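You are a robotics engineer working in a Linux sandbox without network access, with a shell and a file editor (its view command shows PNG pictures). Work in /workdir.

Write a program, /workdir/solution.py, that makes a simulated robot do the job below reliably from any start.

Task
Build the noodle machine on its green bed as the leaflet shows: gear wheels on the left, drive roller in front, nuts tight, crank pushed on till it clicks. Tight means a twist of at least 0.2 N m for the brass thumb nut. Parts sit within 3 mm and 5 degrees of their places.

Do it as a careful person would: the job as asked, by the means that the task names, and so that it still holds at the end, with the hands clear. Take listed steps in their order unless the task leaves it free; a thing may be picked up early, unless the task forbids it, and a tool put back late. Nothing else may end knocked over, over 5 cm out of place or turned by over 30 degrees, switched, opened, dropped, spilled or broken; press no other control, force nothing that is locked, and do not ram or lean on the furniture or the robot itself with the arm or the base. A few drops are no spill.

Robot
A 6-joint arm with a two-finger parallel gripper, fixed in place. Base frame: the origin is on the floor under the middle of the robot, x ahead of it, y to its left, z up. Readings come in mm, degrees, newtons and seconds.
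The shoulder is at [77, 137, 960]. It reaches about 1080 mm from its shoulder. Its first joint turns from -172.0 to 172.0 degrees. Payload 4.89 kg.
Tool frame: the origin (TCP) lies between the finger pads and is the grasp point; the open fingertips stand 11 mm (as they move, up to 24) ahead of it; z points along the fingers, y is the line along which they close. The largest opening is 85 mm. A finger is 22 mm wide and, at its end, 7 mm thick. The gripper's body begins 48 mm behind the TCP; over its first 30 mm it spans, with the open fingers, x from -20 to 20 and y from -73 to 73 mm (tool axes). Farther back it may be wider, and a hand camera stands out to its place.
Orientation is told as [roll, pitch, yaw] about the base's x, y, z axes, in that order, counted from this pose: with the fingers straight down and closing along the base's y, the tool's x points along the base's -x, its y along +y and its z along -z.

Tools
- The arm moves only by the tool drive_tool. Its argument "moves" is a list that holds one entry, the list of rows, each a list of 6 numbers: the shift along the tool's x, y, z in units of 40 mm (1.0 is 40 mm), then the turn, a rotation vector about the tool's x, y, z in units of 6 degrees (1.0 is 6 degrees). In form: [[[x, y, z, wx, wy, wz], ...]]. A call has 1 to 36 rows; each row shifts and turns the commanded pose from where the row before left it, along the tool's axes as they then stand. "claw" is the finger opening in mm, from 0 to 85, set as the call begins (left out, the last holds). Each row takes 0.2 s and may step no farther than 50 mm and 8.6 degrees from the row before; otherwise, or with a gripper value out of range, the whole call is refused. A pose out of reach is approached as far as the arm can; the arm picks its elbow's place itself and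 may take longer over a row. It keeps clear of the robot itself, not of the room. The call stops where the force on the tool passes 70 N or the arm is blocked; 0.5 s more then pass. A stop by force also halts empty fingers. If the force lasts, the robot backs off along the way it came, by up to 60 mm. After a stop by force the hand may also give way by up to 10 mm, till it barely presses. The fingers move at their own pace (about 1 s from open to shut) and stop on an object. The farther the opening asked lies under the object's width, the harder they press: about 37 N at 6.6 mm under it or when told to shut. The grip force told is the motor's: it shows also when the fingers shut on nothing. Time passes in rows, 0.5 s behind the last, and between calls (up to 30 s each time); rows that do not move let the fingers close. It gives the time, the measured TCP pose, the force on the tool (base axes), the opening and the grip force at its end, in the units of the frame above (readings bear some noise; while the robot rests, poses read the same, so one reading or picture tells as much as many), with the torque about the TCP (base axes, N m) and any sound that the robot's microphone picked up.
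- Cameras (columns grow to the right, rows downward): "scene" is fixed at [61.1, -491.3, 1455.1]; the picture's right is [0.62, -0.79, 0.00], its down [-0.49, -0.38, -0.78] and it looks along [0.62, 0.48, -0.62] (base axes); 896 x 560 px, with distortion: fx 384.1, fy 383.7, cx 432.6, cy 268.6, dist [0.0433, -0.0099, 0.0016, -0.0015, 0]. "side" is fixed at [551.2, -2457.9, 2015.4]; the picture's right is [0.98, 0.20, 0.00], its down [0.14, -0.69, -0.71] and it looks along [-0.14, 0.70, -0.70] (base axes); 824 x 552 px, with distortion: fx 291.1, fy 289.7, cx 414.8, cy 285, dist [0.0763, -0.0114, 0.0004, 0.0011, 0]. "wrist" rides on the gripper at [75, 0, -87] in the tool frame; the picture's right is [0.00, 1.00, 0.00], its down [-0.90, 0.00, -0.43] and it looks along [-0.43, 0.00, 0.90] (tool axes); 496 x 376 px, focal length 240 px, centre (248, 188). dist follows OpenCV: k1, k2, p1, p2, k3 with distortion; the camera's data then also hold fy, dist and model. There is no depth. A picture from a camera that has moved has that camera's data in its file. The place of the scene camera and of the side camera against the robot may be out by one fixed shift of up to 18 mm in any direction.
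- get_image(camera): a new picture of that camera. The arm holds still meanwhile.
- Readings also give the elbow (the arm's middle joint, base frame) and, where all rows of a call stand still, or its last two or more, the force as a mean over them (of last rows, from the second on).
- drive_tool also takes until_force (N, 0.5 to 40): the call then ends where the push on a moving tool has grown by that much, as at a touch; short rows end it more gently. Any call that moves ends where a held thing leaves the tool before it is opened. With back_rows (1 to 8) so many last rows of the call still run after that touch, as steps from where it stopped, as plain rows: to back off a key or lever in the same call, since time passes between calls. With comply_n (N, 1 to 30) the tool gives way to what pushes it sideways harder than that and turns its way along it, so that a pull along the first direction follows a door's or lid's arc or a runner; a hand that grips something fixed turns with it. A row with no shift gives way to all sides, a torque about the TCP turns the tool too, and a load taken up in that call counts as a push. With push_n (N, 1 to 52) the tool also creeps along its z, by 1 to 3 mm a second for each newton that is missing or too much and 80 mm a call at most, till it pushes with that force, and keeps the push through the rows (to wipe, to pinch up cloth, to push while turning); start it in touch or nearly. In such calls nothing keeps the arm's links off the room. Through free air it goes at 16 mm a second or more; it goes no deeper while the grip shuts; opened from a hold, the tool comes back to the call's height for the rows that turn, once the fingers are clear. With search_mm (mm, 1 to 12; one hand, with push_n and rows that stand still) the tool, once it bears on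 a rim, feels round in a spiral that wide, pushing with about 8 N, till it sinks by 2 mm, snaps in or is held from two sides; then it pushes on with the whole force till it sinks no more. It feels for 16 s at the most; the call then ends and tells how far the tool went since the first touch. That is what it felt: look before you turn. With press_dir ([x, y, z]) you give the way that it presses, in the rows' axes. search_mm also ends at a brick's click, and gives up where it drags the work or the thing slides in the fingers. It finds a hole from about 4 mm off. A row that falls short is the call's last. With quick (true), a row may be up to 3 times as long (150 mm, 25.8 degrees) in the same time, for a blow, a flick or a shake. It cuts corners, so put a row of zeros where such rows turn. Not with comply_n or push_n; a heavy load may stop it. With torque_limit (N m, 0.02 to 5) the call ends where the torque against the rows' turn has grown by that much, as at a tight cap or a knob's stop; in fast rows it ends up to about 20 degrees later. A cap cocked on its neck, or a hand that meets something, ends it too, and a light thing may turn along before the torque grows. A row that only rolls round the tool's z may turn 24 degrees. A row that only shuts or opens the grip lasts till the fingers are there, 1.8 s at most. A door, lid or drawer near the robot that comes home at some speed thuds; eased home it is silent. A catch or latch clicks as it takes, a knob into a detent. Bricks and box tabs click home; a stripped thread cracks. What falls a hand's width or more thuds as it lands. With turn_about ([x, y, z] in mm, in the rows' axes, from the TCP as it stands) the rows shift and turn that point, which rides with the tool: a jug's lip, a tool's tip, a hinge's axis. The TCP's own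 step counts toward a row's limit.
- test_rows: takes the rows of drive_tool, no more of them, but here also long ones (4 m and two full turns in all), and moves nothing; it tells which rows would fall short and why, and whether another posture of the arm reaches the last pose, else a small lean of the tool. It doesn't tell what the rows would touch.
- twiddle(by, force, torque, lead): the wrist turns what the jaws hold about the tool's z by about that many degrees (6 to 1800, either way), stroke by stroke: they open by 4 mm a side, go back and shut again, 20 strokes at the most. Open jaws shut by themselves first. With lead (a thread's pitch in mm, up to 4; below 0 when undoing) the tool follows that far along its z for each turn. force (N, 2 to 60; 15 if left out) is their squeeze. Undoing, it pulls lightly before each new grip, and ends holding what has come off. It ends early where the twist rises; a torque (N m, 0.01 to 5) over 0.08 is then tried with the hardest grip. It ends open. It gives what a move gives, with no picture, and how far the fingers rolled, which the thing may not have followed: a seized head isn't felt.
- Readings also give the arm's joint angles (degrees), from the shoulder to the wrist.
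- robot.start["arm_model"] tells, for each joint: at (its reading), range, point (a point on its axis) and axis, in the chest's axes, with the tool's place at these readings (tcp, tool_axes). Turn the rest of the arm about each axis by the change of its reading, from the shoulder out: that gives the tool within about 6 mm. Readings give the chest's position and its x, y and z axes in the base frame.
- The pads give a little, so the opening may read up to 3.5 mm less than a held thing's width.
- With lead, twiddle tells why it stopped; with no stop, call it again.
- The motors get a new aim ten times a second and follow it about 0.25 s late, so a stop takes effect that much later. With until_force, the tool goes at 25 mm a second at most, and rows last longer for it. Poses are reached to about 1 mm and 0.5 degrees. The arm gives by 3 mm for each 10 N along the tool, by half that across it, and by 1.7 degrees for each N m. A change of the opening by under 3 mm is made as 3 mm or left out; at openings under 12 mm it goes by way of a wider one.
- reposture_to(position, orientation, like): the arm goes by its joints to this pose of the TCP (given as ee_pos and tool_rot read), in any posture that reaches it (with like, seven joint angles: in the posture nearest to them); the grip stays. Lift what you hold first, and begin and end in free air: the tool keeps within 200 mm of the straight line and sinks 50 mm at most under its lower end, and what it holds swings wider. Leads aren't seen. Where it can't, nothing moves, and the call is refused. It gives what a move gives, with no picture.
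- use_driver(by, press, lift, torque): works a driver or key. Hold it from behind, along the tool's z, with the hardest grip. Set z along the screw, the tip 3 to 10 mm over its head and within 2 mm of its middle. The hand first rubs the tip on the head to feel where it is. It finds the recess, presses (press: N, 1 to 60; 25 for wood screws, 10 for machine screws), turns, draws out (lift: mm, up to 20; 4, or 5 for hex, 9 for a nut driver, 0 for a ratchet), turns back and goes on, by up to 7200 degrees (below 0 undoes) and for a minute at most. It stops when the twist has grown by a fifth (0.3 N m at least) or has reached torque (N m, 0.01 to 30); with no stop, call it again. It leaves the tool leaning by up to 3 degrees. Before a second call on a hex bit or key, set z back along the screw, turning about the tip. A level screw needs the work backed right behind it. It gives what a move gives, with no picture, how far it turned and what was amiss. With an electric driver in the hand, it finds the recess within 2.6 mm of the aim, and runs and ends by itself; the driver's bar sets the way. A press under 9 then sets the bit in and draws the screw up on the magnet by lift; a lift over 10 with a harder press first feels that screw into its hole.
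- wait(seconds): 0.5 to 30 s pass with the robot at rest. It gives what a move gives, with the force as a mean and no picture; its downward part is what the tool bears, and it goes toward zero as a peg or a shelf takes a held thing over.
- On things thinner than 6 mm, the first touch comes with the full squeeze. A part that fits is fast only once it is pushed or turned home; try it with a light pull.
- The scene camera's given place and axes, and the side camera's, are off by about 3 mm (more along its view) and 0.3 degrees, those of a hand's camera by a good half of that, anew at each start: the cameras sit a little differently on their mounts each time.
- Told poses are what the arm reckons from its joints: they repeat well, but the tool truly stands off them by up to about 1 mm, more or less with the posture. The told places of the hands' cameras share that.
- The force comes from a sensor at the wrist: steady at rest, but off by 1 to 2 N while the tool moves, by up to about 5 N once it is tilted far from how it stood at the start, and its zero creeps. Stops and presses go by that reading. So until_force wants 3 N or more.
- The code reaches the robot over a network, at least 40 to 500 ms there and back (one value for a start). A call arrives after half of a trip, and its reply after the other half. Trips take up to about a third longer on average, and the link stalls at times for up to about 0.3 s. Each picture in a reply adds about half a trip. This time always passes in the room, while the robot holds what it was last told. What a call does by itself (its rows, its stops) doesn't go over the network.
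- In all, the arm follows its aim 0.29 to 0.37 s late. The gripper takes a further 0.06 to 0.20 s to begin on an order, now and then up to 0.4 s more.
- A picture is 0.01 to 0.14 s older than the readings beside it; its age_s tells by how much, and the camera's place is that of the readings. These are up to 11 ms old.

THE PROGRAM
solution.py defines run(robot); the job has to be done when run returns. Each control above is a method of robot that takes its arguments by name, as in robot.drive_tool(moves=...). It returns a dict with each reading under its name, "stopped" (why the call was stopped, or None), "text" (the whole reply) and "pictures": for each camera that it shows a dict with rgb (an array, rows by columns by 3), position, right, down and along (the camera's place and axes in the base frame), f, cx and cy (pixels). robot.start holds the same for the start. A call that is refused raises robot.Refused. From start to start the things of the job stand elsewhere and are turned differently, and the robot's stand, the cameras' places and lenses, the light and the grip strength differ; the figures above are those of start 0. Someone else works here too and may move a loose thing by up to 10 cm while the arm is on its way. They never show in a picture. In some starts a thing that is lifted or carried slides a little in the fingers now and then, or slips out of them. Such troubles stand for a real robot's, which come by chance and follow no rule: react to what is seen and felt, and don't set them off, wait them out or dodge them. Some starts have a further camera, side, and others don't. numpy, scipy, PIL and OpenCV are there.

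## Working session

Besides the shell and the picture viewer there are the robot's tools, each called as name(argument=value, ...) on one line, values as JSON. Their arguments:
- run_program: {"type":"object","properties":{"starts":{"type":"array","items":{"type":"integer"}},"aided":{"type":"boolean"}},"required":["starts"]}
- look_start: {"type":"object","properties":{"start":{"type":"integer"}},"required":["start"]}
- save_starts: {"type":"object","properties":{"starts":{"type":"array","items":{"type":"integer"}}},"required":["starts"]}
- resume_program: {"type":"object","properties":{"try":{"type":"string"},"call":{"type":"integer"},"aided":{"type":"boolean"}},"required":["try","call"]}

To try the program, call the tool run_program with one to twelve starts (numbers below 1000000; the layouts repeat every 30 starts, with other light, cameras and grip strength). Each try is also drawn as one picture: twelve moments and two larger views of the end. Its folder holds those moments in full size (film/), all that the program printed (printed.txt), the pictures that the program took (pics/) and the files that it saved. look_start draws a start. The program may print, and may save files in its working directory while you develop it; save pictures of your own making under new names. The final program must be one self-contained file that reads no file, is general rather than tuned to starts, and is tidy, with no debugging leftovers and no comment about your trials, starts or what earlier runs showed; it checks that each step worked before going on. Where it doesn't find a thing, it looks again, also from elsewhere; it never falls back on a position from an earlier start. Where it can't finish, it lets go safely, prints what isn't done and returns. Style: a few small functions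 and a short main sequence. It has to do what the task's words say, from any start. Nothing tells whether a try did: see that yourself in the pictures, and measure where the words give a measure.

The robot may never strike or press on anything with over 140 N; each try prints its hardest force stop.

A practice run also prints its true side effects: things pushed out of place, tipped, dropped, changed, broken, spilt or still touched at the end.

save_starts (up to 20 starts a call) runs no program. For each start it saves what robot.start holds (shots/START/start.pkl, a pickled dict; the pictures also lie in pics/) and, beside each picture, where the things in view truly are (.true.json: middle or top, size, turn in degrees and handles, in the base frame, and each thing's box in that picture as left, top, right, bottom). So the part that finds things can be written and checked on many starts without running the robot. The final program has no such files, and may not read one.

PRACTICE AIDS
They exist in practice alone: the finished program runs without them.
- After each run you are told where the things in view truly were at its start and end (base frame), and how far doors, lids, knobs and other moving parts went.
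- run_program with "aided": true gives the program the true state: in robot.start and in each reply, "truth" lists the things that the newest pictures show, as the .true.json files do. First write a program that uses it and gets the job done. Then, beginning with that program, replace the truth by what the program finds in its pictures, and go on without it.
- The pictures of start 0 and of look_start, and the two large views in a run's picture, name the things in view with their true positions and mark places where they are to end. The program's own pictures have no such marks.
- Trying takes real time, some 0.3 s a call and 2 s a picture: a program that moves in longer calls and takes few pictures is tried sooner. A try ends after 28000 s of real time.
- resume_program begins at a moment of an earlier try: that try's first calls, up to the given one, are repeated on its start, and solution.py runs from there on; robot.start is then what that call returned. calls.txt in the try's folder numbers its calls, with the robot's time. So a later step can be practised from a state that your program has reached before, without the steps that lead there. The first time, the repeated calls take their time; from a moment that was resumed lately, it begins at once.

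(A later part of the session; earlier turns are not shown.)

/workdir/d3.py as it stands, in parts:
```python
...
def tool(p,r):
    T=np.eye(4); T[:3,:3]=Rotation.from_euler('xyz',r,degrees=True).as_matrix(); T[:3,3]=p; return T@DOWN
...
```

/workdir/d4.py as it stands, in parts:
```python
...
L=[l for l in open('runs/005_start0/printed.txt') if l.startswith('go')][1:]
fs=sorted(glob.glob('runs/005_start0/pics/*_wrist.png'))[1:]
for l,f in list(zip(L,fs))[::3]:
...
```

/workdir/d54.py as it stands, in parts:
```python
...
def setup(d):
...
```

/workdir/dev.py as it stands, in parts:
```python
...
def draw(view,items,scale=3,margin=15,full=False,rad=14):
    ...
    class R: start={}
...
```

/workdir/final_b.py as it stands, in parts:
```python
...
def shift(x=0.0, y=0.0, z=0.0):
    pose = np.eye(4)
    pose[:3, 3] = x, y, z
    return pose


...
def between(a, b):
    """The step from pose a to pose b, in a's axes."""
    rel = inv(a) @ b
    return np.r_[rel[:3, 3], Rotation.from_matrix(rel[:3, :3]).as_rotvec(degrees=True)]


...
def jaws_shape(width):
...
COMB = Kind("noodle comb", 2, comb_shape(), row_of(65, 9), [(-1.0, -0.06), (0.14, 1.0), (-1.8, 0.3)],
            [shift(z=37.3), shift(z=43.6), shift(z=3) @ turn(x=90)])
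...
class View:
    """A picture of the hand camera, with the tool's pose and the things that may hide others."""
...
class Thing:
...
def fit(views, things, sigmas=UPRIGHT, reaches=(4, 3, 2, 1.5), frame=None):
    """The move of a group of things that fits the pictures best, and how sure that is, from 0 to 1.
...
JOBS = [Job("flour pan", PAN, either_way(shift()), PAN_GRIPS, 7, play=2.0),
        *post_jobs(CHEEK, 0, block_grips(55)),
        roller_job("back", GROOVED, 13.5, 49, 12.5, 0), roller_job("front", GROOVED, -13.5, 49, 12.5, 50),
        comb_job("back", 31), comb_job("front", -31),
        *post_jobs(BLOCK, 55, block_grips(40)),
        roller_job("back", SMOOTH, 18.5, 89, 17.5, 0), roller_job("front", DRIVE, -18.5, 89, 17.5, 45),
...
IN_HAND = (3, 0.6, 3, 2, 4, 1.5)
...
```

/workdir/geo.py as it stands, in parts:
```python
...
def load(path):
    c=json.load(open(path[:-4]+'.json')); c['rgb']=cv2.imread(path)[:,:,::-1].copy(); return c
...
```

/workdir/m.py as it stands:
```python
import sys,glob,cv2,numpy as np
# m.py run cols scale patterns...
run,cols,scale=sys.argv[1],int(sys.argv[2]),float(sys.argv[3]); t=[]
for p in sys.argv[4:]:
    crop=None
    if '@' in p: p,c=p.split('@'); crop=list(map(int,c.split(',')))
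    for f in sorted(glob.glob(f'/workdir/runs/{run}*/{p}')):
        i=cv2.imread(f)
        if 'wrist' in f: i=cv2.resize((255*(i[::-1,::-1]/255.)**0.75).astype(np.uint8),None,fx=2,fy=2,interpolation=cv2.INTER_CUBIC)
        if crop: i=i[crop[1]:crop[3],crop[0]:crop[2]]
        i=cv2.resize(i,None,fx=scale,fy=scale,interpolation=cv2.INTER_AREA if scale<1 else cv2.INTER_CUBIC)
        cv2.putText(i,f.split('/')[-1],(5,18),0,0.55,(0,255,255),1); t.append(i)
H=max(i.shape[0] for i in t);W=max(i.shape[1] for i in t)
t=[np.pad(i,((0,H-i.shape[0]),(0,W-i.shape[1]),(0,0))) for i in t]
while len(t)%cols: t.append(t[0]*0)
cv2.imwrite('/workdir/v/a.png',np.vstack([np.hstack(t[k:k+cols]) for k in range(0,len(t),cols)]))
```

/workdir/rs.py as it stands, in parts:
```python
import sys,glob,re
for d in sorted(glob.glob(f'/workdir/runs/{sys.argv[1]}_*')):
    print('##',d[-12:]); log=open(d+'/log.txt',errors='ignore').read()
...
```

View /workdir/runs/034_start109/film.png

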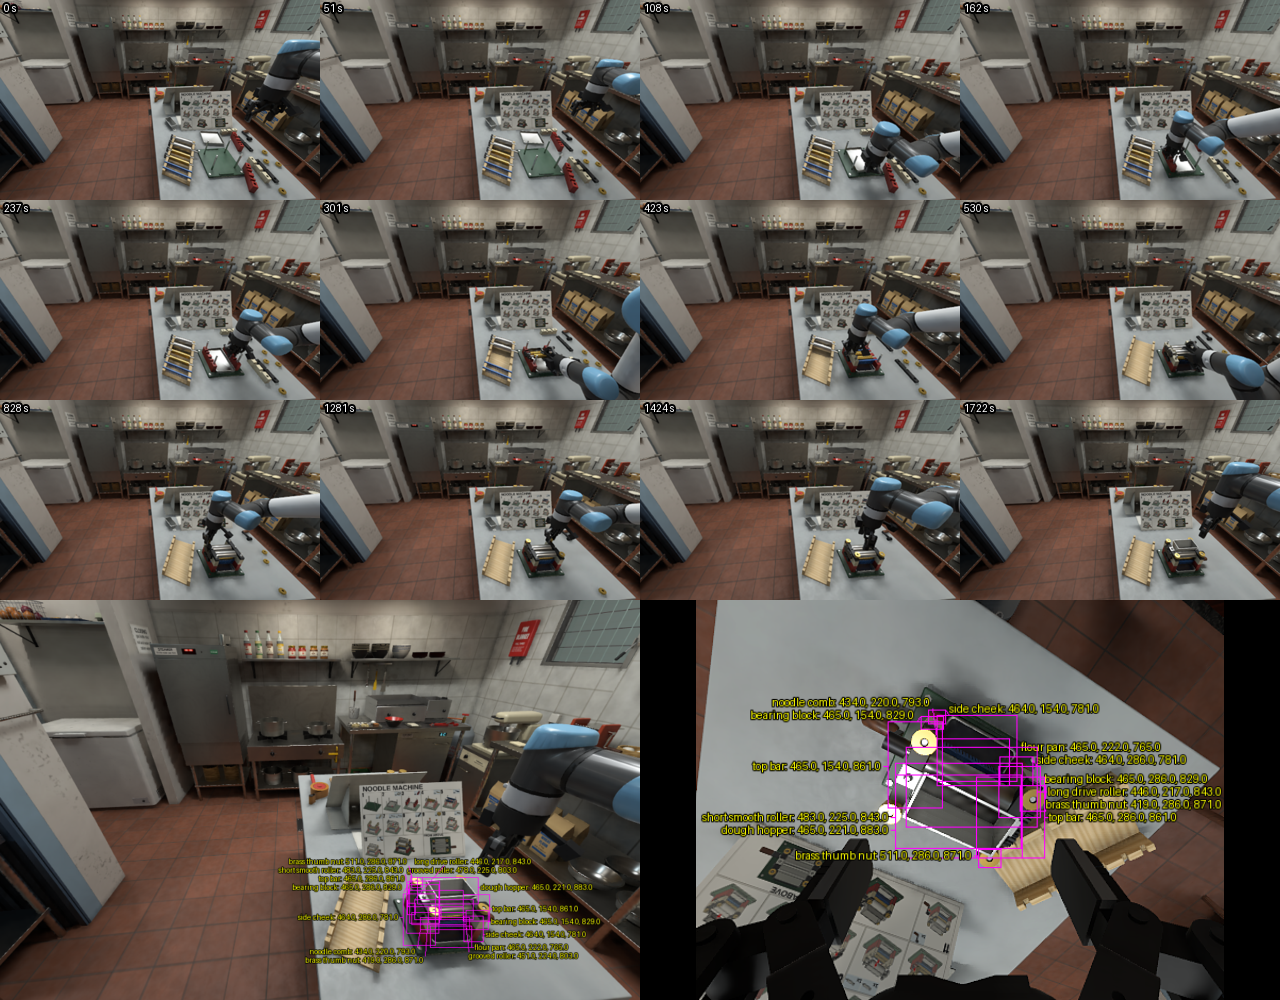

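run_program(starts=[115,116,117,118,119])

```text
start 115: the program ran to its end; ended at 1572 s after 400 calls; force stops 0; side effects: none; picture: runs/035_start115/film.png
truly, at the start (base frame, mm): flour pan middle [791.0, -245.0, 751.0], turned -49.0 degrees; side cheek middle [560.0, -236.0, 768.0], turned -30.0 degrees; bearing block middle [475.0, -144.0, 760.0], turned -159.0 degrees; top bar middle [414.0, -233.0, 752.0], turned -27.0 degrees; side cheek middle [704.0, -340.0, 768.0], turned 121.0 degrees; bearing block middle [646.0, -363.0, 760.0], turned -41.0 degrees; top bar middle [635.0, -415.0, 752.0], turned -44.0 degrees; noodle comb middle [763.0, 145.0, 773.0], turned -140.0 degrees; noodle comb middle [784.0, 121.0, 773.0], turned -140.0 degrees; grooved roller middle [812.0, 94.0, 780.0], turned -50.0 degrees; grooved roller middle [842.0, 60.0, 780.0], turned -50.0 degrees; long drive roller middle [868.0, 16.0, 780.0], turned -50.0 degrees; short smooth roller middle [908.0, -19.0, 780.0], turned -50.0 degrees; dough hopper middle [1014.0, -117.0, 760.0], turned 110.0 degrees; brass thumb nut middle [507.0, -292.0, 748.0], turned 122.0 degrees; brass thumb nut middle [460.0, -317.0, 748.0], turned -122.0 degrees
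truly, at the end (base frame, mm): flour pan middle [661.0, -138.0, 765.0], turned 45.0 degrees; side cheek middle [708.0, -91.0, 781.0], turned -45.0 degrees; bearing block middle [708.0, -91.0, 829.0], turned 135.0 degrees; top bar middle [708.0, -90.0, 861.0], turned -45.0 degrees; side cheek middle [614.0, -184.0, 781.0], turned 135.0 degrees; bearing block middle [614.0, -185.0, 829.0], turned -45.0 degrees; top bar middle [614.0, -184.0, 861.0], turned -45.0 degrees; noodle comb middle [683.0, -159.0, 793.0], turned -135.0 degrees; noodle comb middle [639.0, -116.0, 793.0], turned -135.0 degrees; grooved roller middle [673.0, -144.0, 803.0], turned -45.0 degrees; grooved roller middle [655.0, -125.0, 803.0], turned -45.0 degrees; long drive roller middle [646.0, -127.0, 843.0], turned 135.0 degrees; short smooth roller middle [678.0, -148.0, 843.0], turned -45.0 degrees; dough hopper middle [662.0, -137.0, 883.0], turned -135.0 degrees; brass thumb nut middle [582.0, -152.0, 871.0], turned 51.0 degrees; brass thumb nut middle [647.0, -217.0, 871.0], turned 165.0 degrees

start 116: the program ran to its end; ended at 1670 s after 423 calls; force stops 0; side effects: none; picture: runs/035_start116/film.png
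truly, at the start (base frame, mm): flour pan middle [638.0, 364.0, 751.0], turned 0.0 degrees; side cheek middle [350.0, 279.0, 768.0], turned 88.0 degrees; bearing block middle [467.0, 140.0, 760.0], turned 0.0 degrees; top bar middle [305.0, 296.0, 752.0], turned -97.0 degrees; side cheek middle [642.0, 127.0, 768.0], turned 104.0 degrees; bearing block middle [696.0, 154.0, 760.0], turned -88.0 degrees; top bar middle [321.0, 116.0, 752.0], turned -102.0 degrees; noodle comb middle [328.0, 542.0, 773.0], turned -84.0 degrees; noodle comb middle [360.0, 545.0, 773.0], turned -84.0 degrees; grooved roller middle [398.0, 554.0, 780.0], turned 6.0 degrees; grooved roller middle [443.0, 559.0, 780.0], turned 6.0 degrees; long drive roller middle [494.0, 556.0, 780.0], turned 6.0 degrees; short smooth roller middle [545.0, 571.0, 780.0], turned 6.0 degrees; dough hopper middle [804.0, 545.0, 760.0], turned 19.0 degrees; brass thumb nut middle [414.0, 88.0, 748.0], turned -78.0 degrees; brass thumb nut middle [437.0, 24.0, 748.0], turned -81.0 degrees
truly, at the end (base frame, mm): flour pan middle [466.0, 320.0, 765.0], turned 90.0 degrees; side cheek middle [464.0, 254.0, 781.0], turned 0.0 degrees; bearing block middle [465.0, 386.0, 829.0], turned 0.0 degrees; top bar middle [465.0, 386.0, 861.0], turned -180.0 degrees; side cheek middle [465.0, 385.0, 781.0], turned 180.0 degrees; bearing block middle [465.0, 253.0, 829.0], turned 180.0 degrees; top bar middle [466.0, 253.0, 861.0], turned -180.0 degrees; noodle comb middle [496.0, 319.0, 793.0], turned -91.0 degrees; noodle comb middle [434.0, 319.0, 793.0], turned -91.0 degrees; grooved roller middle [478.0, 325.0, 803.0], turned 0.0 degrees; grooved roller middle [452.0, 325.0, 803.0], turned -1.0 degrees; long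 drive roller middle [446.0, 317.0, 843.0], turned 180.0 degrees; short smooth roller middle [483.0, 323.0, 843.0], turned 0.0 degrees; dough hopper middle [466.0, 320.0, 883.0], turned 90.0 degrees; brass thumb nut middle [511.0, 254.0, 871.0], turned -100.0 degrees; brass thumb nut middle [511.0, 386.0, 871.0], turned -103.0 degrees

start 117: the program ran to its end; ended at 3072 s after 988 calls; force stops 0; side effects: none; picture: runs/035_start117/film.png
truly, at the start (base frame, mm): flour pan middle [737.0, -363.0, 751.0], turned -37.0 degrees; side cheek middle [495.0, -314.0, 768.0], turned -50.0 degrees; bearing block middle [463.0, -356.0, 760.0], turned -34.0 degrees; top bar middle [425.0, -395.0, 752.0], turned -40.0 degrees; side cheek middle [328.0, -319.0, 768.0], turned -114.0 degrees; bearing block middle [591.0, -446.0, 760.0], turned -40.0 degrees; top bar middle [658.0, -512.0, 752.0], turned 38.0 degrees; noodle comb middle [689.0, 10.0, 773.0], turned -144.0 degrees; noodle comb middle [708.0, -16.0, 773.0], turned -144.0 degrees; grooved roller middle [735.0, -45.0, 780.0], turned -54.0 degrees; grooved roller middle [761.0, -81.0, 780.0], turned -54.0 degrees; long drive roller middle [784.0, -126.0, 780.0], turned -54.0 degrees; short smooth roller middle [822.0, -164.0, 780.0], turned -54.0 degrees; dough hopper middle [952.0, -225.0, 760.0], turned 130.0 degrees; brass thumb nut middle [333.0, -409.0, 748.0], turned -158.0 degrees; brass thumb nut middle [376.0, -438.0, 748.0], turned -129.0 degrees
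truly, at the end (base frame, mm): flour pan middle [625.0, -244.0, 765.0], turned 45.0 degrees; side cheek middle [579.0, -292.0, 781.0], turned -45.0 degrees; bearing block middle [673.0, -197.0, 829.0], turned -45.0 degrees; top bar middle [578.0, -291.0, 861.0], turned -45.0 degrees; side cheek middle [673.0, -198.0, 781.0], turned -45.0 degrees; bearing block middle [579.0, -291.0, 829.0], turned 135.0 degrees; top bar middle [673.0, -197.0, 861.0], turned -45.0 degrees; noodle comb middle [648.0, -266.0, 793.0], turned -135.0 degrees; noodle comb middle [603.0, -224.0, 793.0], turned -135.0 degrees; grooved roller middle [638.0, -252.0, 803.0], turned -45.0 degrees; grooved roller middle [620.0, -233.0, 803.0], turned -45.0 degrees; long drive roller middle [611.0, -233.0, 843.0], turned 135.0 degrees; short smooth roller middle [643.0, -254.0, 843.0], turned -45.0 degrees; dough hopper middle [626.0, -244.0, 883.0], turned -135.0 degrees; brass thumb nut middle [640.0, -165.0, 871.0], turned 176.0 degrees; brass thumb nut middle [612.0, -323.0, 871.0], turned 164.0 degrees
Setback with the front noodle comb: there is no free grip on the noodle comb.
Setback with the front noodle comb: there is no free grip on the noodle comb.
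Setback with the right bearing block: the bearing block does not go in.
Setback with the right bearing block: the bearing block does not go in.
Setback with the right bearing block: the bearing block does not go in.
Setback with the right bearing block: the bearing block does not go in.
Setback with the right bearing block: the bearing block does not go in.
Setback with the right bearing block: the bearing block does not go in.
Setback with the right bearing block: the bearing block does not go in.
Setback with the right bearing block: the bearing block does not go in.
Setback with the back right thumb nut: a part has slipped out of the fingers.

start 118: the program ran to its end; ended at 2009 s after 507 calls; force stops 0; side effects: none; picture: runs/035_start118/film.png
truly, at the start (base frame, mm): flour pan middle [817.0, -287.0, 751.0], turned -37.0 degrees; side cheek middle [554.0, -123.0, 768.0], turned 56.0 degrees; bearing block middle [440.0, -270.0, 760.0], turned 124.0 degrees; top bar middle [533.0, -323.0, 752.0], turned 61.0 degrees; side cheek middle [673.0, -345.0, 768.0], turned -31.0 degrees; bearing block middle [664.0, -424.0, 760.0], turned -45.0 degrees; top bar middle [611.0, -464.0, 752.0], turned -42.0 degrees; noodle comb middle [806.0, 75.0, 773.0], turned -131.0 degrees; noodle comb middle [830.0, 55.0, 773.0], turned -131.0 degrees; grooved roller middle [863.0, 33.0, 780.0], turned -41.0 degrees; grooved roller middle [897.0, 3.0, 780.0], turned -41.0 degrees; long drive roller middle [930.0, -36.0, 780.0], turned -41.0 degrees; short smooth roller middle [975.0, -64.0, 780.0], turned -41.0 degrees; dough hopper middle [1088.0, -190.0, 760.0], turned 178.0 degrees; brass thumb nut middle [371.0, -306.0, 748.0], turned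 -139.0 degrees; brass thumb nut middle [436.0, -357.0, 748.0], turned -110.0 degrees
truly, at the end (base frame, mm): flour pan middle [697.0, -173.0, 765.0], turned 45.0 degrees; side cheek middle [743.0, -126.0, 781.0], turned -45.0 degrees; bearing block middle [650.0, -221.0, 829.0], turned 135.0 degrees; top bar middle [744.0, -126.0, 861.0], turned 135.0 degrees; side cheek middle [649.0, -220.0, 781.0], turned -45.0 degrees; bearing block middle [743.0, -126.0, 829.0], turned -45.0 degrees; top bar middle [650.0, -221.0, 861.0], turned -45.0 degrees; noodle comb middle [718.0, -194.0, 793.0], turned -135.0 degrees; noodle comb middle [675.0, -150.0, 793.0], turned -135.0 degrees; grooved roller middle [709.0, -179.0, 803.0], turned -45.0 degrees; grooved roller middle [690.0, -160.0, 803.0], turned -45.0 degrees; long drive roller middle [681.0, -162.0, 843.0], turned 136.0 degrees; short smooth roller middle [714.0, -182.0, 843.0], turned -44.0 degrees; dough hopper middle [697.0, -173.0, 883.0], turned -135.0 degrees; brass thumb nut middle [682.0, -252.0, 871.0], turned 151.0 degrees; brass thumb nut middle [617.0, -187.0, 871.0], turned -177.0 degrees
Setback with the back left thumb nut: the fingers did not close on the brass thumb nut.
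Setback with the front left thumb nut: the brass thumb nut does not show clearly in the fingers.

start 119: the program ran to its end; ended at 1557 s after 402 calls; force stops 0; side effects: none; picture: runs/035_start119/film.png
truly, at the start (base frame, mm): flour pan middle [700.0, -326.0, 751.0], turned -39.0 degrees; side cheek middle [372.0, -231.0, 768.0], turned 16.0 degrees; bearing block middle [468.0, -137.0, 760.0], turned 9.0 degrees; top bar middle [411.0, -341.0, 752.0], turned 33.0 degrees; side cheek middle [595.0, -409.0, 768.0], turned -68.0 degrees; bearing block middle [541.0, -459.0, 760.0], turned -39.0 degrees; top bar middle [489.0, -477.0, 752.0], turned -45.0 degrees; noodle comb middle [663.0, 40.0, 773.0], turned -136.0 degrees; noodle comb middle [686.0, 18.0, 773.0], turned -136.0 degrees; grooved roller middle [716.0, -7.0, 780.0], turned -46.0 degrees; grooved roller middle [747.0, -40.0, 780.0], turned -46.0 degrees; long drive roller middle [776.0, -81.0, 780.0], turned -46.0 degrees; short smooth roller middle [819.0, -113.0, 780.0], turned -46.0 degrees; dough hopper middle [904.0, -199.0, 760.0], turned -63.0 degrees; brass thumb nut middle [267.0, -327.0, 748.0], turned -157.0 degrees; brass thumb nut middle [324.0, -385.0, 748.0], turned -137.0 degrees
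truly, at the end (base frame, mm): flour pan middle [590.0, -208.0, 765.0], turned 45.0 degrees; side cheek middle [638.0, -162.0, 781.0], turned -45.0 degrees; bearing block middle [637.0, -161.0, 829.0], turned -45.0 degrees; top bar middle [544.0, -256.0, 861.0], turned 135.0 degrees; side cheek middle [543.0, -255.0, 781.0], turned -45.0 degrees; bearing block middle [543.0, -255.0, 829.0], turned -45.0 degrees; top bar middle [637.0, -162.0, 861.0], turned -45.0 degrees; noodle comb middle [613.0, -230.0, 793.0], turned -135.0 degrees; noodle comb middle [569.0, -186.0, 793.0], turned -135.0 degrees; grooved roller middle [603.0, -214.0, 803.0], turned -46.0 degrees; grooved roller middle [584.0, -196.0, 803.0], turned -46.0 degrees; long drive roller middle [574.0, -197.0, 843.0], turned 135.0 degrees; short smooth roller middle [605.0, -219.0, 843.0], turned -45.0 degrees; dough hopper middle [591.0, -209.0, 883.0], turned 45.0 degrees; brass thumb nut middle [511.0, -223.0, 871.0], turned 135.0 degrees; brass thumb nut middle [576.0, -288.0, 871.0], turned 151.0 degrees
```

```bash
cd /workdir; cat > ends.py <<'E'
# ends.py run : first/last scene moment and last wrist picture for each start
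import sys,glob,cv2,numpy as np
rows=[]
for d in sorted(glob.glob(f'/workdir/runs/{sys.argv[1]}_*')):
    fs=sorted(glob.glob(d+'/film/*.png')); ws=sorted(glob.glob(d+'/pics/*_wrist.png'),key=lambda f:int(f.split('/')[-1].split('_')[0]))
    if not fs: continue
    t=[cv2.resize(cv2.imread(f),(480,300),interpolation=cv2.INTER_AREA) for f in (fs[0],fs[-1])]
    w=(255*(cv2.imread(ws[-1])[::-1,::-1]/255.)**0.7).astype(np.uint8)[50:350]
    r=np.hstack(t+[w]); cv2.putText(r,d.split('start')[1],(5,20),0,0.7,(0,255,255),2); rows.append(r)
cv2.imwrite('/workdir/v/ends.png',np.vstack(rows))
E
python3 ends.py 035
python3 - <<'E'
import glob,json,numpy as np
fs=sorted(glob.glob('/workdir/runs/035_start117/pics/*_wrist.json'),key=lambda f:int(f.split('/')[-1].split('_')[0]))
print(len(fs))
print(' '.join(f"{f.split('/')[-1].split('_')[0]}:{','.join(str(int(v)) for v in json.load(open(f))['position'])}" for f in fs[36:125]))
E
```

```text
230
148:595,-318,1017 150:647,-60,999 155:648,-59,903 158:547,-284,936 166:552,-275,1016 169:636,-290,1016 171:556,-128,1065 173:498,-218,1065 176:547,-311,1065 178:564,-285,1017 180:649,-281,1017 184:625,-121,1065 186:524,-152,1064 188:501,-255,1065 190:515,-210,1023 198:535,-244,933 200:548,-277,938 209:552,-274,1016 211:635,-290,1016 213:590,-130,1026 216:518,-187,1026 218:530,-279,1026 220:546,-268,1016 222:401,-313,978 227:401,-314,883 230:621,-145,1017 241:620,-145,1028 243:533,-398,978 248:534,-399,883 250:527,-238,1017 263:527,-238,1017 276:525,-237,1015 289:848,-336,895 295:765,-216,1102 297:667,-285,1103 299:677,-404,1103 301:697,-337,978 307:696,-336,883 309:527,-238,1020 321:526,-237,1018 332:525,-234,1016 344:693,-336,895 352:725,-239,1064 354:663,-326,1065 356:707,-422,1065 358:697,-336,979 363:696,-336,884 365:527,-236,1019 378:526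,-236,1020 392:524,-236,1018 403:692,-336,895 410:798,-234,1065 412:694,-260,1064 414:666,-363,1064 416:697,-337,979 421:697,-336,883 423:525,-236,1019 437:526,-236,1017 448:526,-237,1020 462:693,-336,897 468:762,-243,1027 470:686,-297,1026 472:693,-389,1026 474:698,-337,978 479:698,-337,883 481:529,-239,1019 493:527,-239,1019 505:526,-236,1017 516:694,-335,895 522:760,-216,1102 524:664,-283,1103 526:673,-403,1103 529:697,-336,978 534:695,-336,883 536:526,-236,1018 547:525,-237,1019 559:523,-234,1016 570:690,-336,893 576:724,-240,1064 578:661,-326,1064 580:706,-422,1065 582:697,-337,978 588:697,-337,883 590:526,-237,1019 601:527,-237,1020 613:525,-237,1018 626:693,-335,895 633:797,-234,1065 635:694,-260,1064
```

View /workdir/v/ends.png

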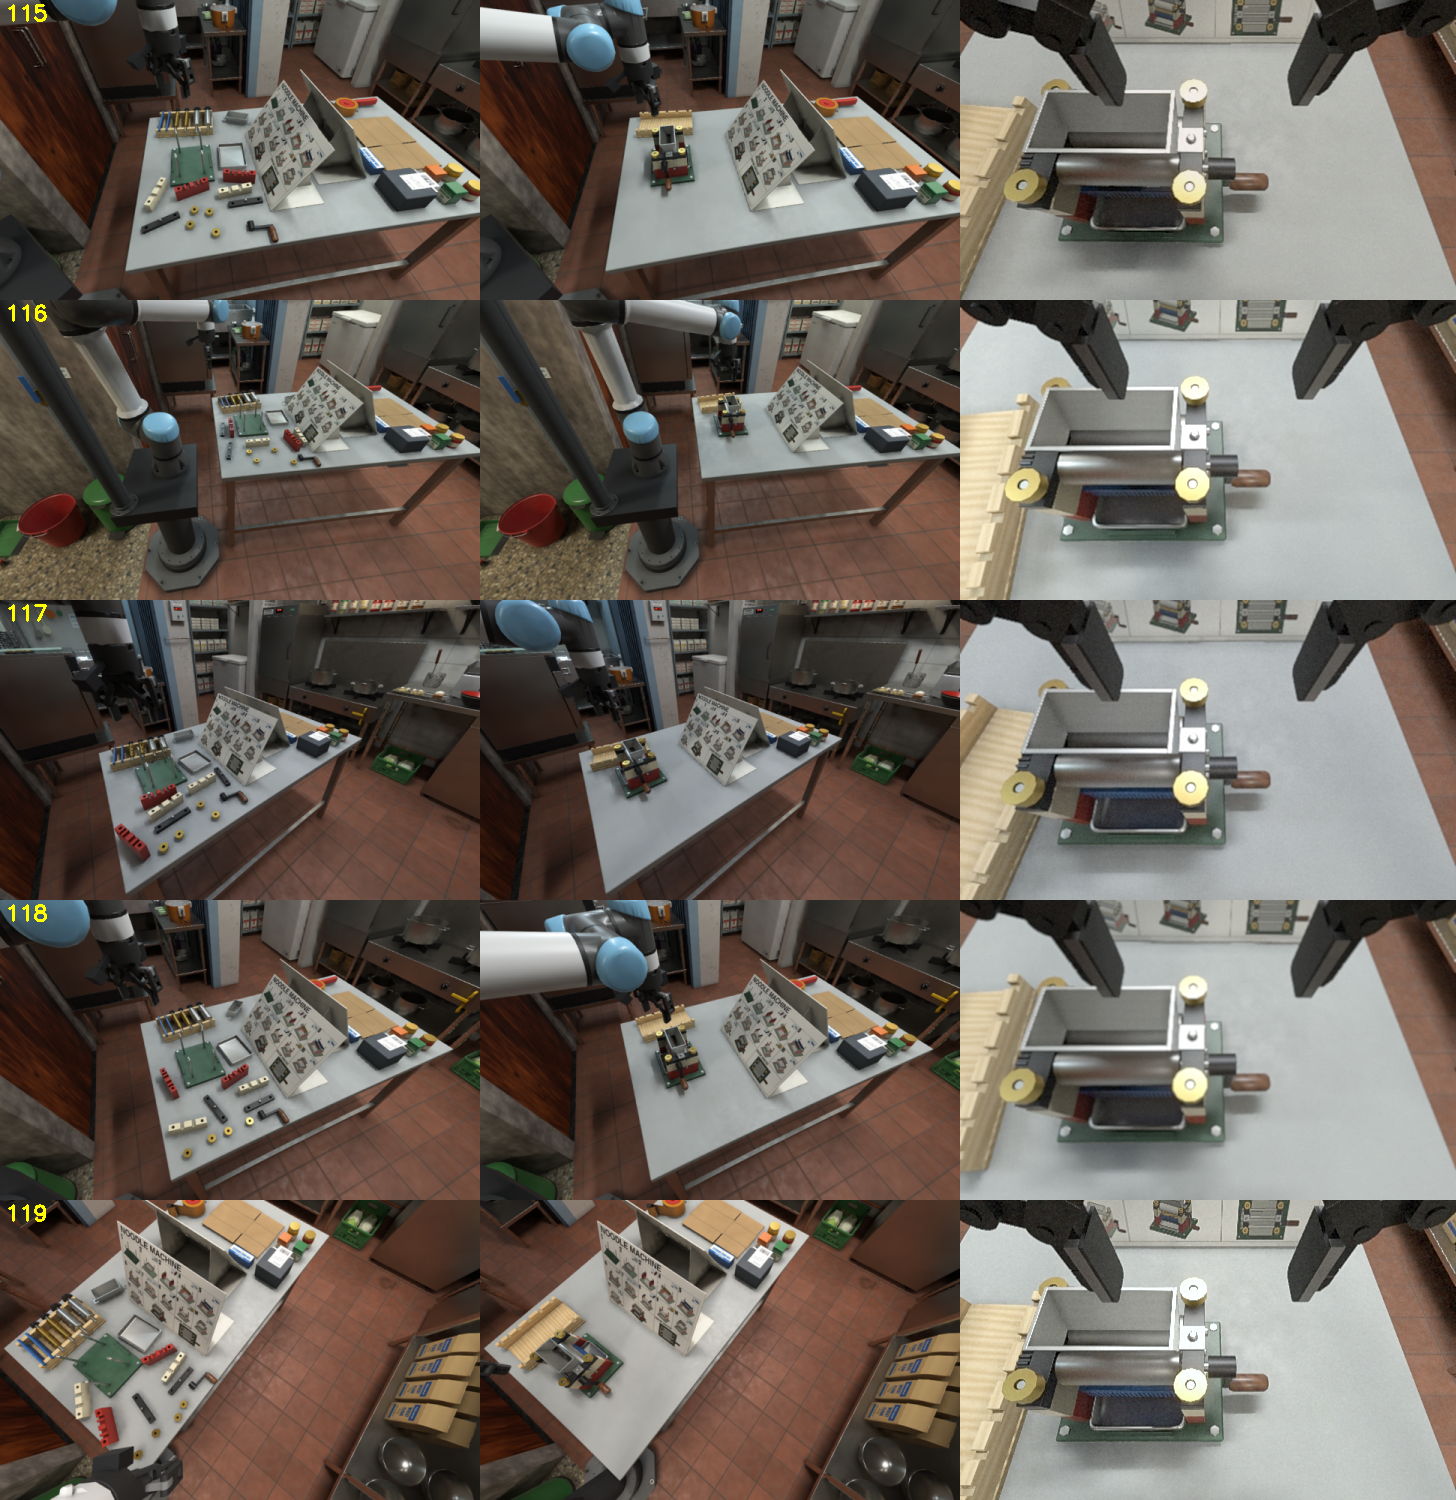

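```bash
cd /workdir; ls runs/035_start117/pics/*wrist.png | sed 's/.*\///;s/_wrist.png//' | sort -n | sed -n '125,150p' | tr '\n' ' '; python3 m.py 035_start117 3 0.66 pics/166_wrist.png pics/198_wrist.png pics/209_wrist.png pics/211_wrist.png pics/220_wrist.png pics/250_wrist.png pics/263_wrist.png pics/309_wrist.png pics/590_wrist.png
```

```text
635 638 640 645 647 659 670 682 688 690 692 694 699 701 712 723 725 730 732 738 740 745 747 753 756 761 
```

View /workdir/v/a.png

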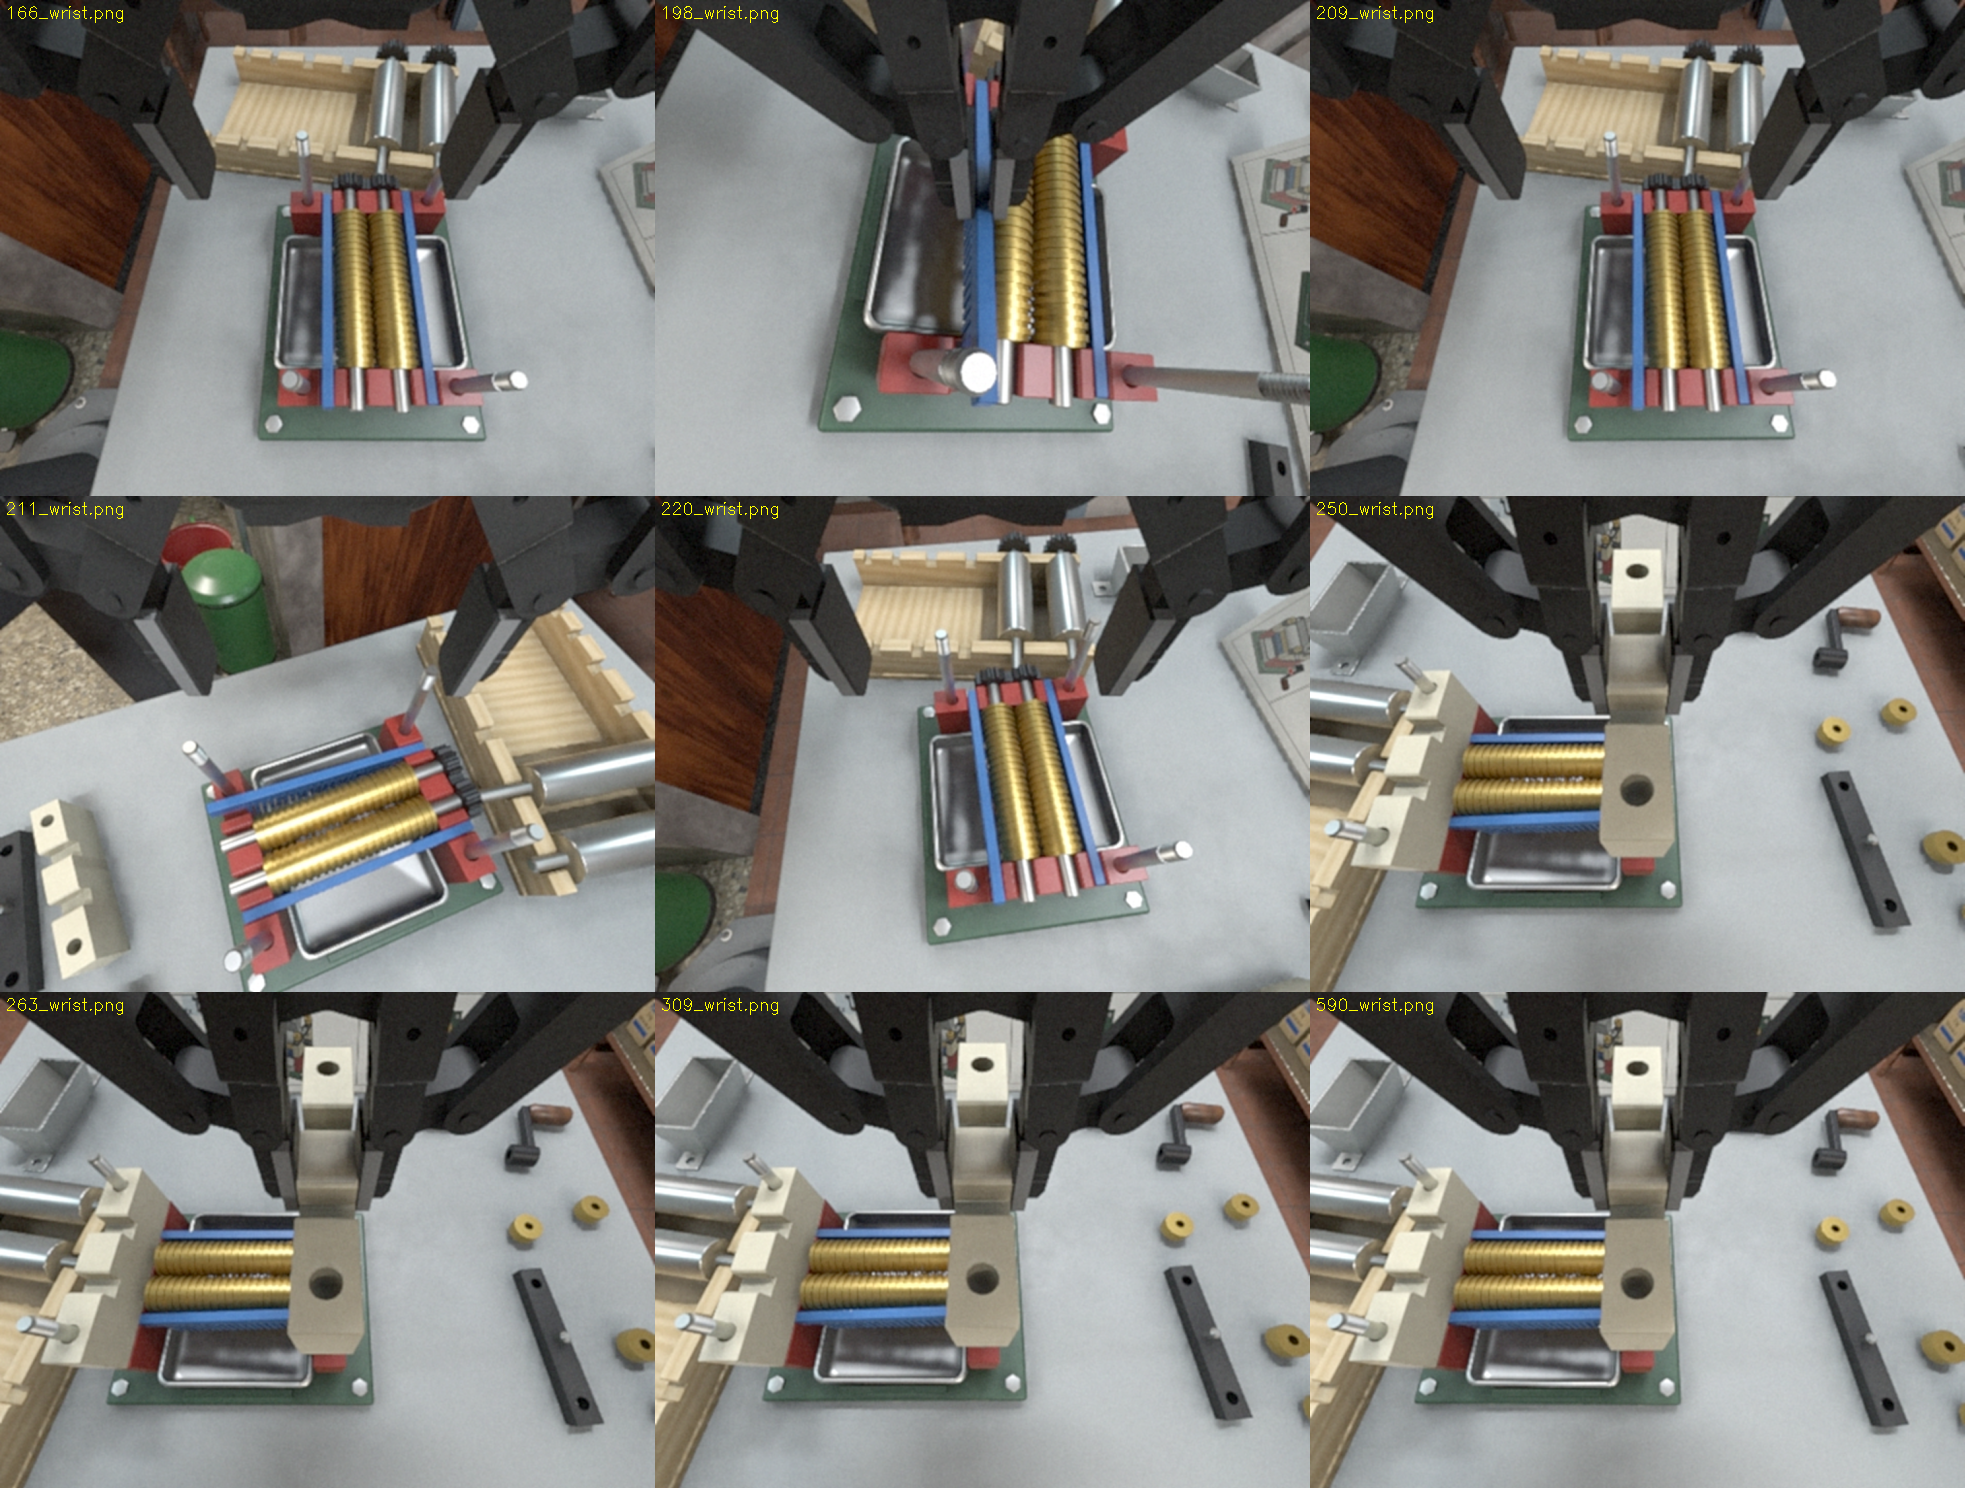

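```bash
cd /workdir; python3 - <<'E'
import glob
fs=sorted(int(f.split('/')[-1].split('_')[0]) for f in glob.glob('runs/035_start117/pics/*_wrist.png'))[1:]
cs=[int(l.split()[0]) for l in open('runs/035_start117/calls.txt') if 'get_image' in l]
print(len(fs),len(cs),{f:c for f,c in zip(fs,cs) if 145<f<280})
E
cat > solution.py <<'E'
def run(robot):
    reply = robot.get_image(camera="wrist")
    for thing in reply["truth"]["things"] if isinstance(reply["truth"], dict) else reply["truth"]:
        if thing["name"] in ("noodle comb", "grooved roller", "side cheek", "bearing block"):
            print(thing["name"], thing["centre"], thing["yaw"], thing["tilt"], thing["foot_top_z"])
E
sed -n '/^def comb_shape/,/^def /p' src/b2_parts.py; sed -n '/^def slotted_shape/,/^def /p' src/b2_parts.py
```

```text
229 229 {148: 123, 150: 125, 155: 130, 158: 132, 166: 140, 169: 142, 171: 144, 173: 146, 176: 148, 178: 150, 180: 152, 184: 155, 186: 157, 188: 159, 190: 161, 198: 168, 200: 170, 209: 178, 211: 180, 213: 182, 216: 184, 218: 186, 220: 188, 222: 190, 227: 195, 230: 197, 241: 207, 243: 209, 248: 214, 250: 216, 263: 227, 276: 240}
def comb_shape():
    shape = Shape()
    shape.box(span(75.8), span(2.95), (0, 10.5))
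    shape.box(span(53.5), span(2), (-18.5, 1), edges=False)
    return shape


def hopper_shape():
def slotted_shape(height, slots):
    """A cheek or bearing block; slots lists the middle and half width of each slot."""
    shape, floor = Shape(), height - 11
    shape.box(span(59.8), span(9.85), (0, floor), edges=False)
    shape.loop(rectangle(span(59.8), span(9.85), 0))
    xs = [-59.8] + [x for middle, half in slots for x in span(half, middle)] + [59.8]
    for a, b in zip(xs[::2], xs[1::2]):
        shape.box((a, b), span(9.85), (floor - 1, height), edges=False)
    for y in span(9.85):
        profile = [(x, y, z) for x, zs in zip(xs, itertools.cycle([(floor, height), (height, floor)])) for z in zs]
        profile[0], profile[-1] = (-59.8, y, 0), (59.8, y, 0)
        for a, b in zip(profile, profile[1:]):
            shape.line(a, b)
    for side in (-1, 1):
        shape.line((side * 59.8, -9.85, height), (side * 59.8, 9.85, height))
        for z in (0, height):
            shape.ring((side * POST_Y, 0, z), EZ, 4.55)
    return shape


def bar_shape():
```

resume_program(try="035_start117", call=188, aided=true)

```text
start 117: the program ran to its end; ended at 439 s after 1 calls; force stops 0; side effects: none; picture: runs/036_start117/film.png
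truly, at the start (base frame, mm): flour pan middle [737.0, -363.0, 751.0], turned -37.0 degrees; side cheek middle [495.0, -314.0, 768.0], turned -50.0 degrees; bearing block middle [463.0, -356.0, 760.0], turned -34.0 degrees; top bar middle [425.0, -395.0, 752.0], turned -40.0 degrees; side cheek middle [328.0, -319.0, 768.0], turned -114.0 degrees; bearing block middle [591.0, -446.0, 760.0], turned -40.0 degrees; top bar middle [658.0, -512.0, 752.0], turned 38.0 degrees; noodle comb middle [689.0, 10.0, 773.0], turned -144.0 degrees; noodle comb middle [708.0, -16.0, 773.0], turned -144.0 degrees; grooved roller middle [735.0, -45.0, 780.0], turned -54.0 degrees; grooved roller middle [761.0, -81.0, 780.0], turned -54.0 degrees; long drive roller middle [784.0, -126.0, 780.0], turned -54.0 degrees; short smooth roller middle [822.0, -164.0, 780.0], turned -54.0 degrees; dough hopper middle [952.0, -225.0, 760.0], turned 130.0 degrees; brass thumb nut middle [333.0, -409.0, 748.0], turned -158.0 degrees; brass thumb nut middle [376.0, -438.0, 748.0], turned -129.0 degrees
truly, at the end (base frame, mm): flour pan middle [625.0, -244.0, 765.0], turned 45.0 degrees; side cheek middle [579.0, -291.0, 782.0], turned -45.0 degrees; bearing block middle [463.0, -356.0, 760.0], turned -34.0 degrees; top bar middle [425.0, -395.0, 752.0], turned -40.0 degrees; side cheek middle [673.0, -198.0, 782.0], turned -45.0 degrees; bearing block middle [591.0, -446.0, 760.0], turned -40.0 degrees; top bar middle [658.0, -512.0, 752.0], turned 38.0 degrees; noodle comb middle [648.0, -266.0, 793.0], turned -135.0 degrees; noodle comb middle [602.0, -225.0, 804.0], turned -135.0 degrees; grooved roller middle [638.0, -252.0, 803.0], turned -45.0 degrees; grooved roller middle [620.0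, -233.0, 803.0], turned -45.0 degrees; long drive roller middle [784.0, -126.0, 780.0], turned -54.0 degrees; short smooth roller middle [822.0, -164.0, 780.0], turned -54.0 degrees; dough hopper middle [952.0, -225.0, 760.0], turned 130.0 degrees; brass thumb nut middle [333.0, -409.0, 748.0], turned -158.0 degrees; brass thumb nut middle [376.0, -438.0, 748.0], turned -129.0 degrees
side cheek [579.0, -291.0, 782.0] -45.0 0 [754.0, 809.0]
bearing block [463.0, -356.0, 760.0] -34.0 0 [740.0, 780.0]
side cheek [673.0, -198.0, 782.0] -45.0 0 [754.0, 809.0]
bearing block [591.0, -446.0, 760.0] -40.0 0 [740.0, 780.0]
noodle comb [648.0, -266.0, 793.0] -135.0 0 [779.0, 808.0]
noodle comb [602.0, -225.0, 804.0] -135.0 8 [779.0, 829.0]
grooved roller [638.0, -252.0, 803.0] -45.0 90 [788.0, 818.0]
grooved roller [620.0, -233.0, 803.0] -45.0 90 [786.0, 820.0]
```

```bash
cd /workdir; cp final_b.py solution.py; cat > d59.py <<'E'
from d54 import *
d='runs/035_start117'
b,views=setup(d); bed=b.bed.pose
job=JOBS[6]; ims=[]
import itertools
def V(n,w):
    v=View(load(d+f'/pics/{n}_wrist.png'),b.arm.correction); v.things=[(jaws_shape(w),v.tool)]; return v
ns=sorted(int(f.split('/')[-1].split('_')[0]) for f in glob.glob(d+'/pics/*_wrist.png')); print([n for n in ns if 125<n<160])
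for n in [n for n in ns if 130<n<147][-2:]+[155,158,198,200]:
    v=V(n,6); g=v.tool@inv(job.grips[0].tool); R=[]
    for dx in (0,-3,3):
        m,s=fit([v],[Thing(COMB,g@shift(dx))],IN_HAND,(8,5,3,2,1.5),v.tool); p=m@g@shift(dx); R.append(p)
        print(n,dx,round(s,2),between(np.eye(4),inv(v.tool)@p@job.grips[0].tool),'in bed',(inv(bed)@p)[:3,3])
    ims.append(draw(v,[(COMB.shape,R[0])],4,full=True)[300:1400,830:1160])
cv2.imwrite('v/a.png',np.hstack(ims))
E
python3 d59.py
```

```text
[0] cal [-0.16 -0.21  2.7  -0.05  0.1   0.02] 0.81 [ 626.83 -244.75  753.81] -45.19 [146.21 151.99 152.38] [0. 0. 0.]
[131, 133, 139, 141, 148, 150, 155, 158]
139 0 0.76 [-0.09  0.22  0.02  0.93 -0.21  0.02] in bed [-223.92 -135.64   38.47]
139 -3 0.73 [4.21 0.18 0.02 0.77 0.33 0.04] in bed [-219.45 -136.37   38.45]
139 3 0.83 [-2.25  0.21  1.12  1.1   0.69  0.05] in bed [-225.67 -135.29   37.37]
141 0 0.85 [-0.75  0.24  0.7   1.11  1.    0.09] in bed [ 0.13 31.24 67.72]
141 -3 0.8 [ 3.77  0.26 -0.27  1.09  0.22  0.07] in bed [ 4.31 31.21 68.68]
141 3 0.84 [-2.98  0.21  1.25  1.07  1.88  0.09] in bed [-1.73 31.24 67.18]
155 0 0.73 [ 0.24  0.21 -0.03  0.89  0.64  0.1 ] in bed [-219.62 -103.38   37.65]
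155 -3 0.7 [ 0.93  0.25 -0.25  1.01 -0.87  0.07] in bed [-219.57 -103.37   37.87]
155 3 0.87 [-1.64  0.26  0.58  1.15  0.56  0.1 ] in bed [-221.49 -103.     37.04]
158 0 0.88 [-0.06 -0.01 -0.68  0.23  0.88  0.09] in bed [  6.52 -30.32  73.95]
158 -3 0.81 [ 2.7  -0.01 -0.74  0.21  0.75  0.1 ] in bed [  9.22 -30.32  73.94]
158 3 0.87 [-3.25 -0.05 -0.63  0.04  0.94  0.12] in bed [  3.35 -30.36  73.98]
198 0 0.64 [-0.46 -0.11  0.98  1.72  1.54 -0.96] in bed [  2.15 -29.49  64.85]
198 -3 0.61 [ 2.5  -0.15  0.8   1.75  1.71 -0.95] in bed [  5.14 -29.43  65.4 ]
198 3 0.63 [-3.9  -0.06  1.    1.69  1.48 -0.93] in bed [ -1.28 -29.64  64.4 ]
200 0 0.74 [ 0.18  0.38  1.03  1.66  0.94 -0.96] in bed [  1.33 -29.97  73.78]
200 -3 0.65 [ 3.8   0.33  0.76  1.66  0.25 -0.99] in bed [  4.65 -30.01  73.96]
200 3 0.73 [-2.04  0.46  0.54  1.68 -0.18 -1.01] in bed [ -1.36 -29.98  74.33]
```

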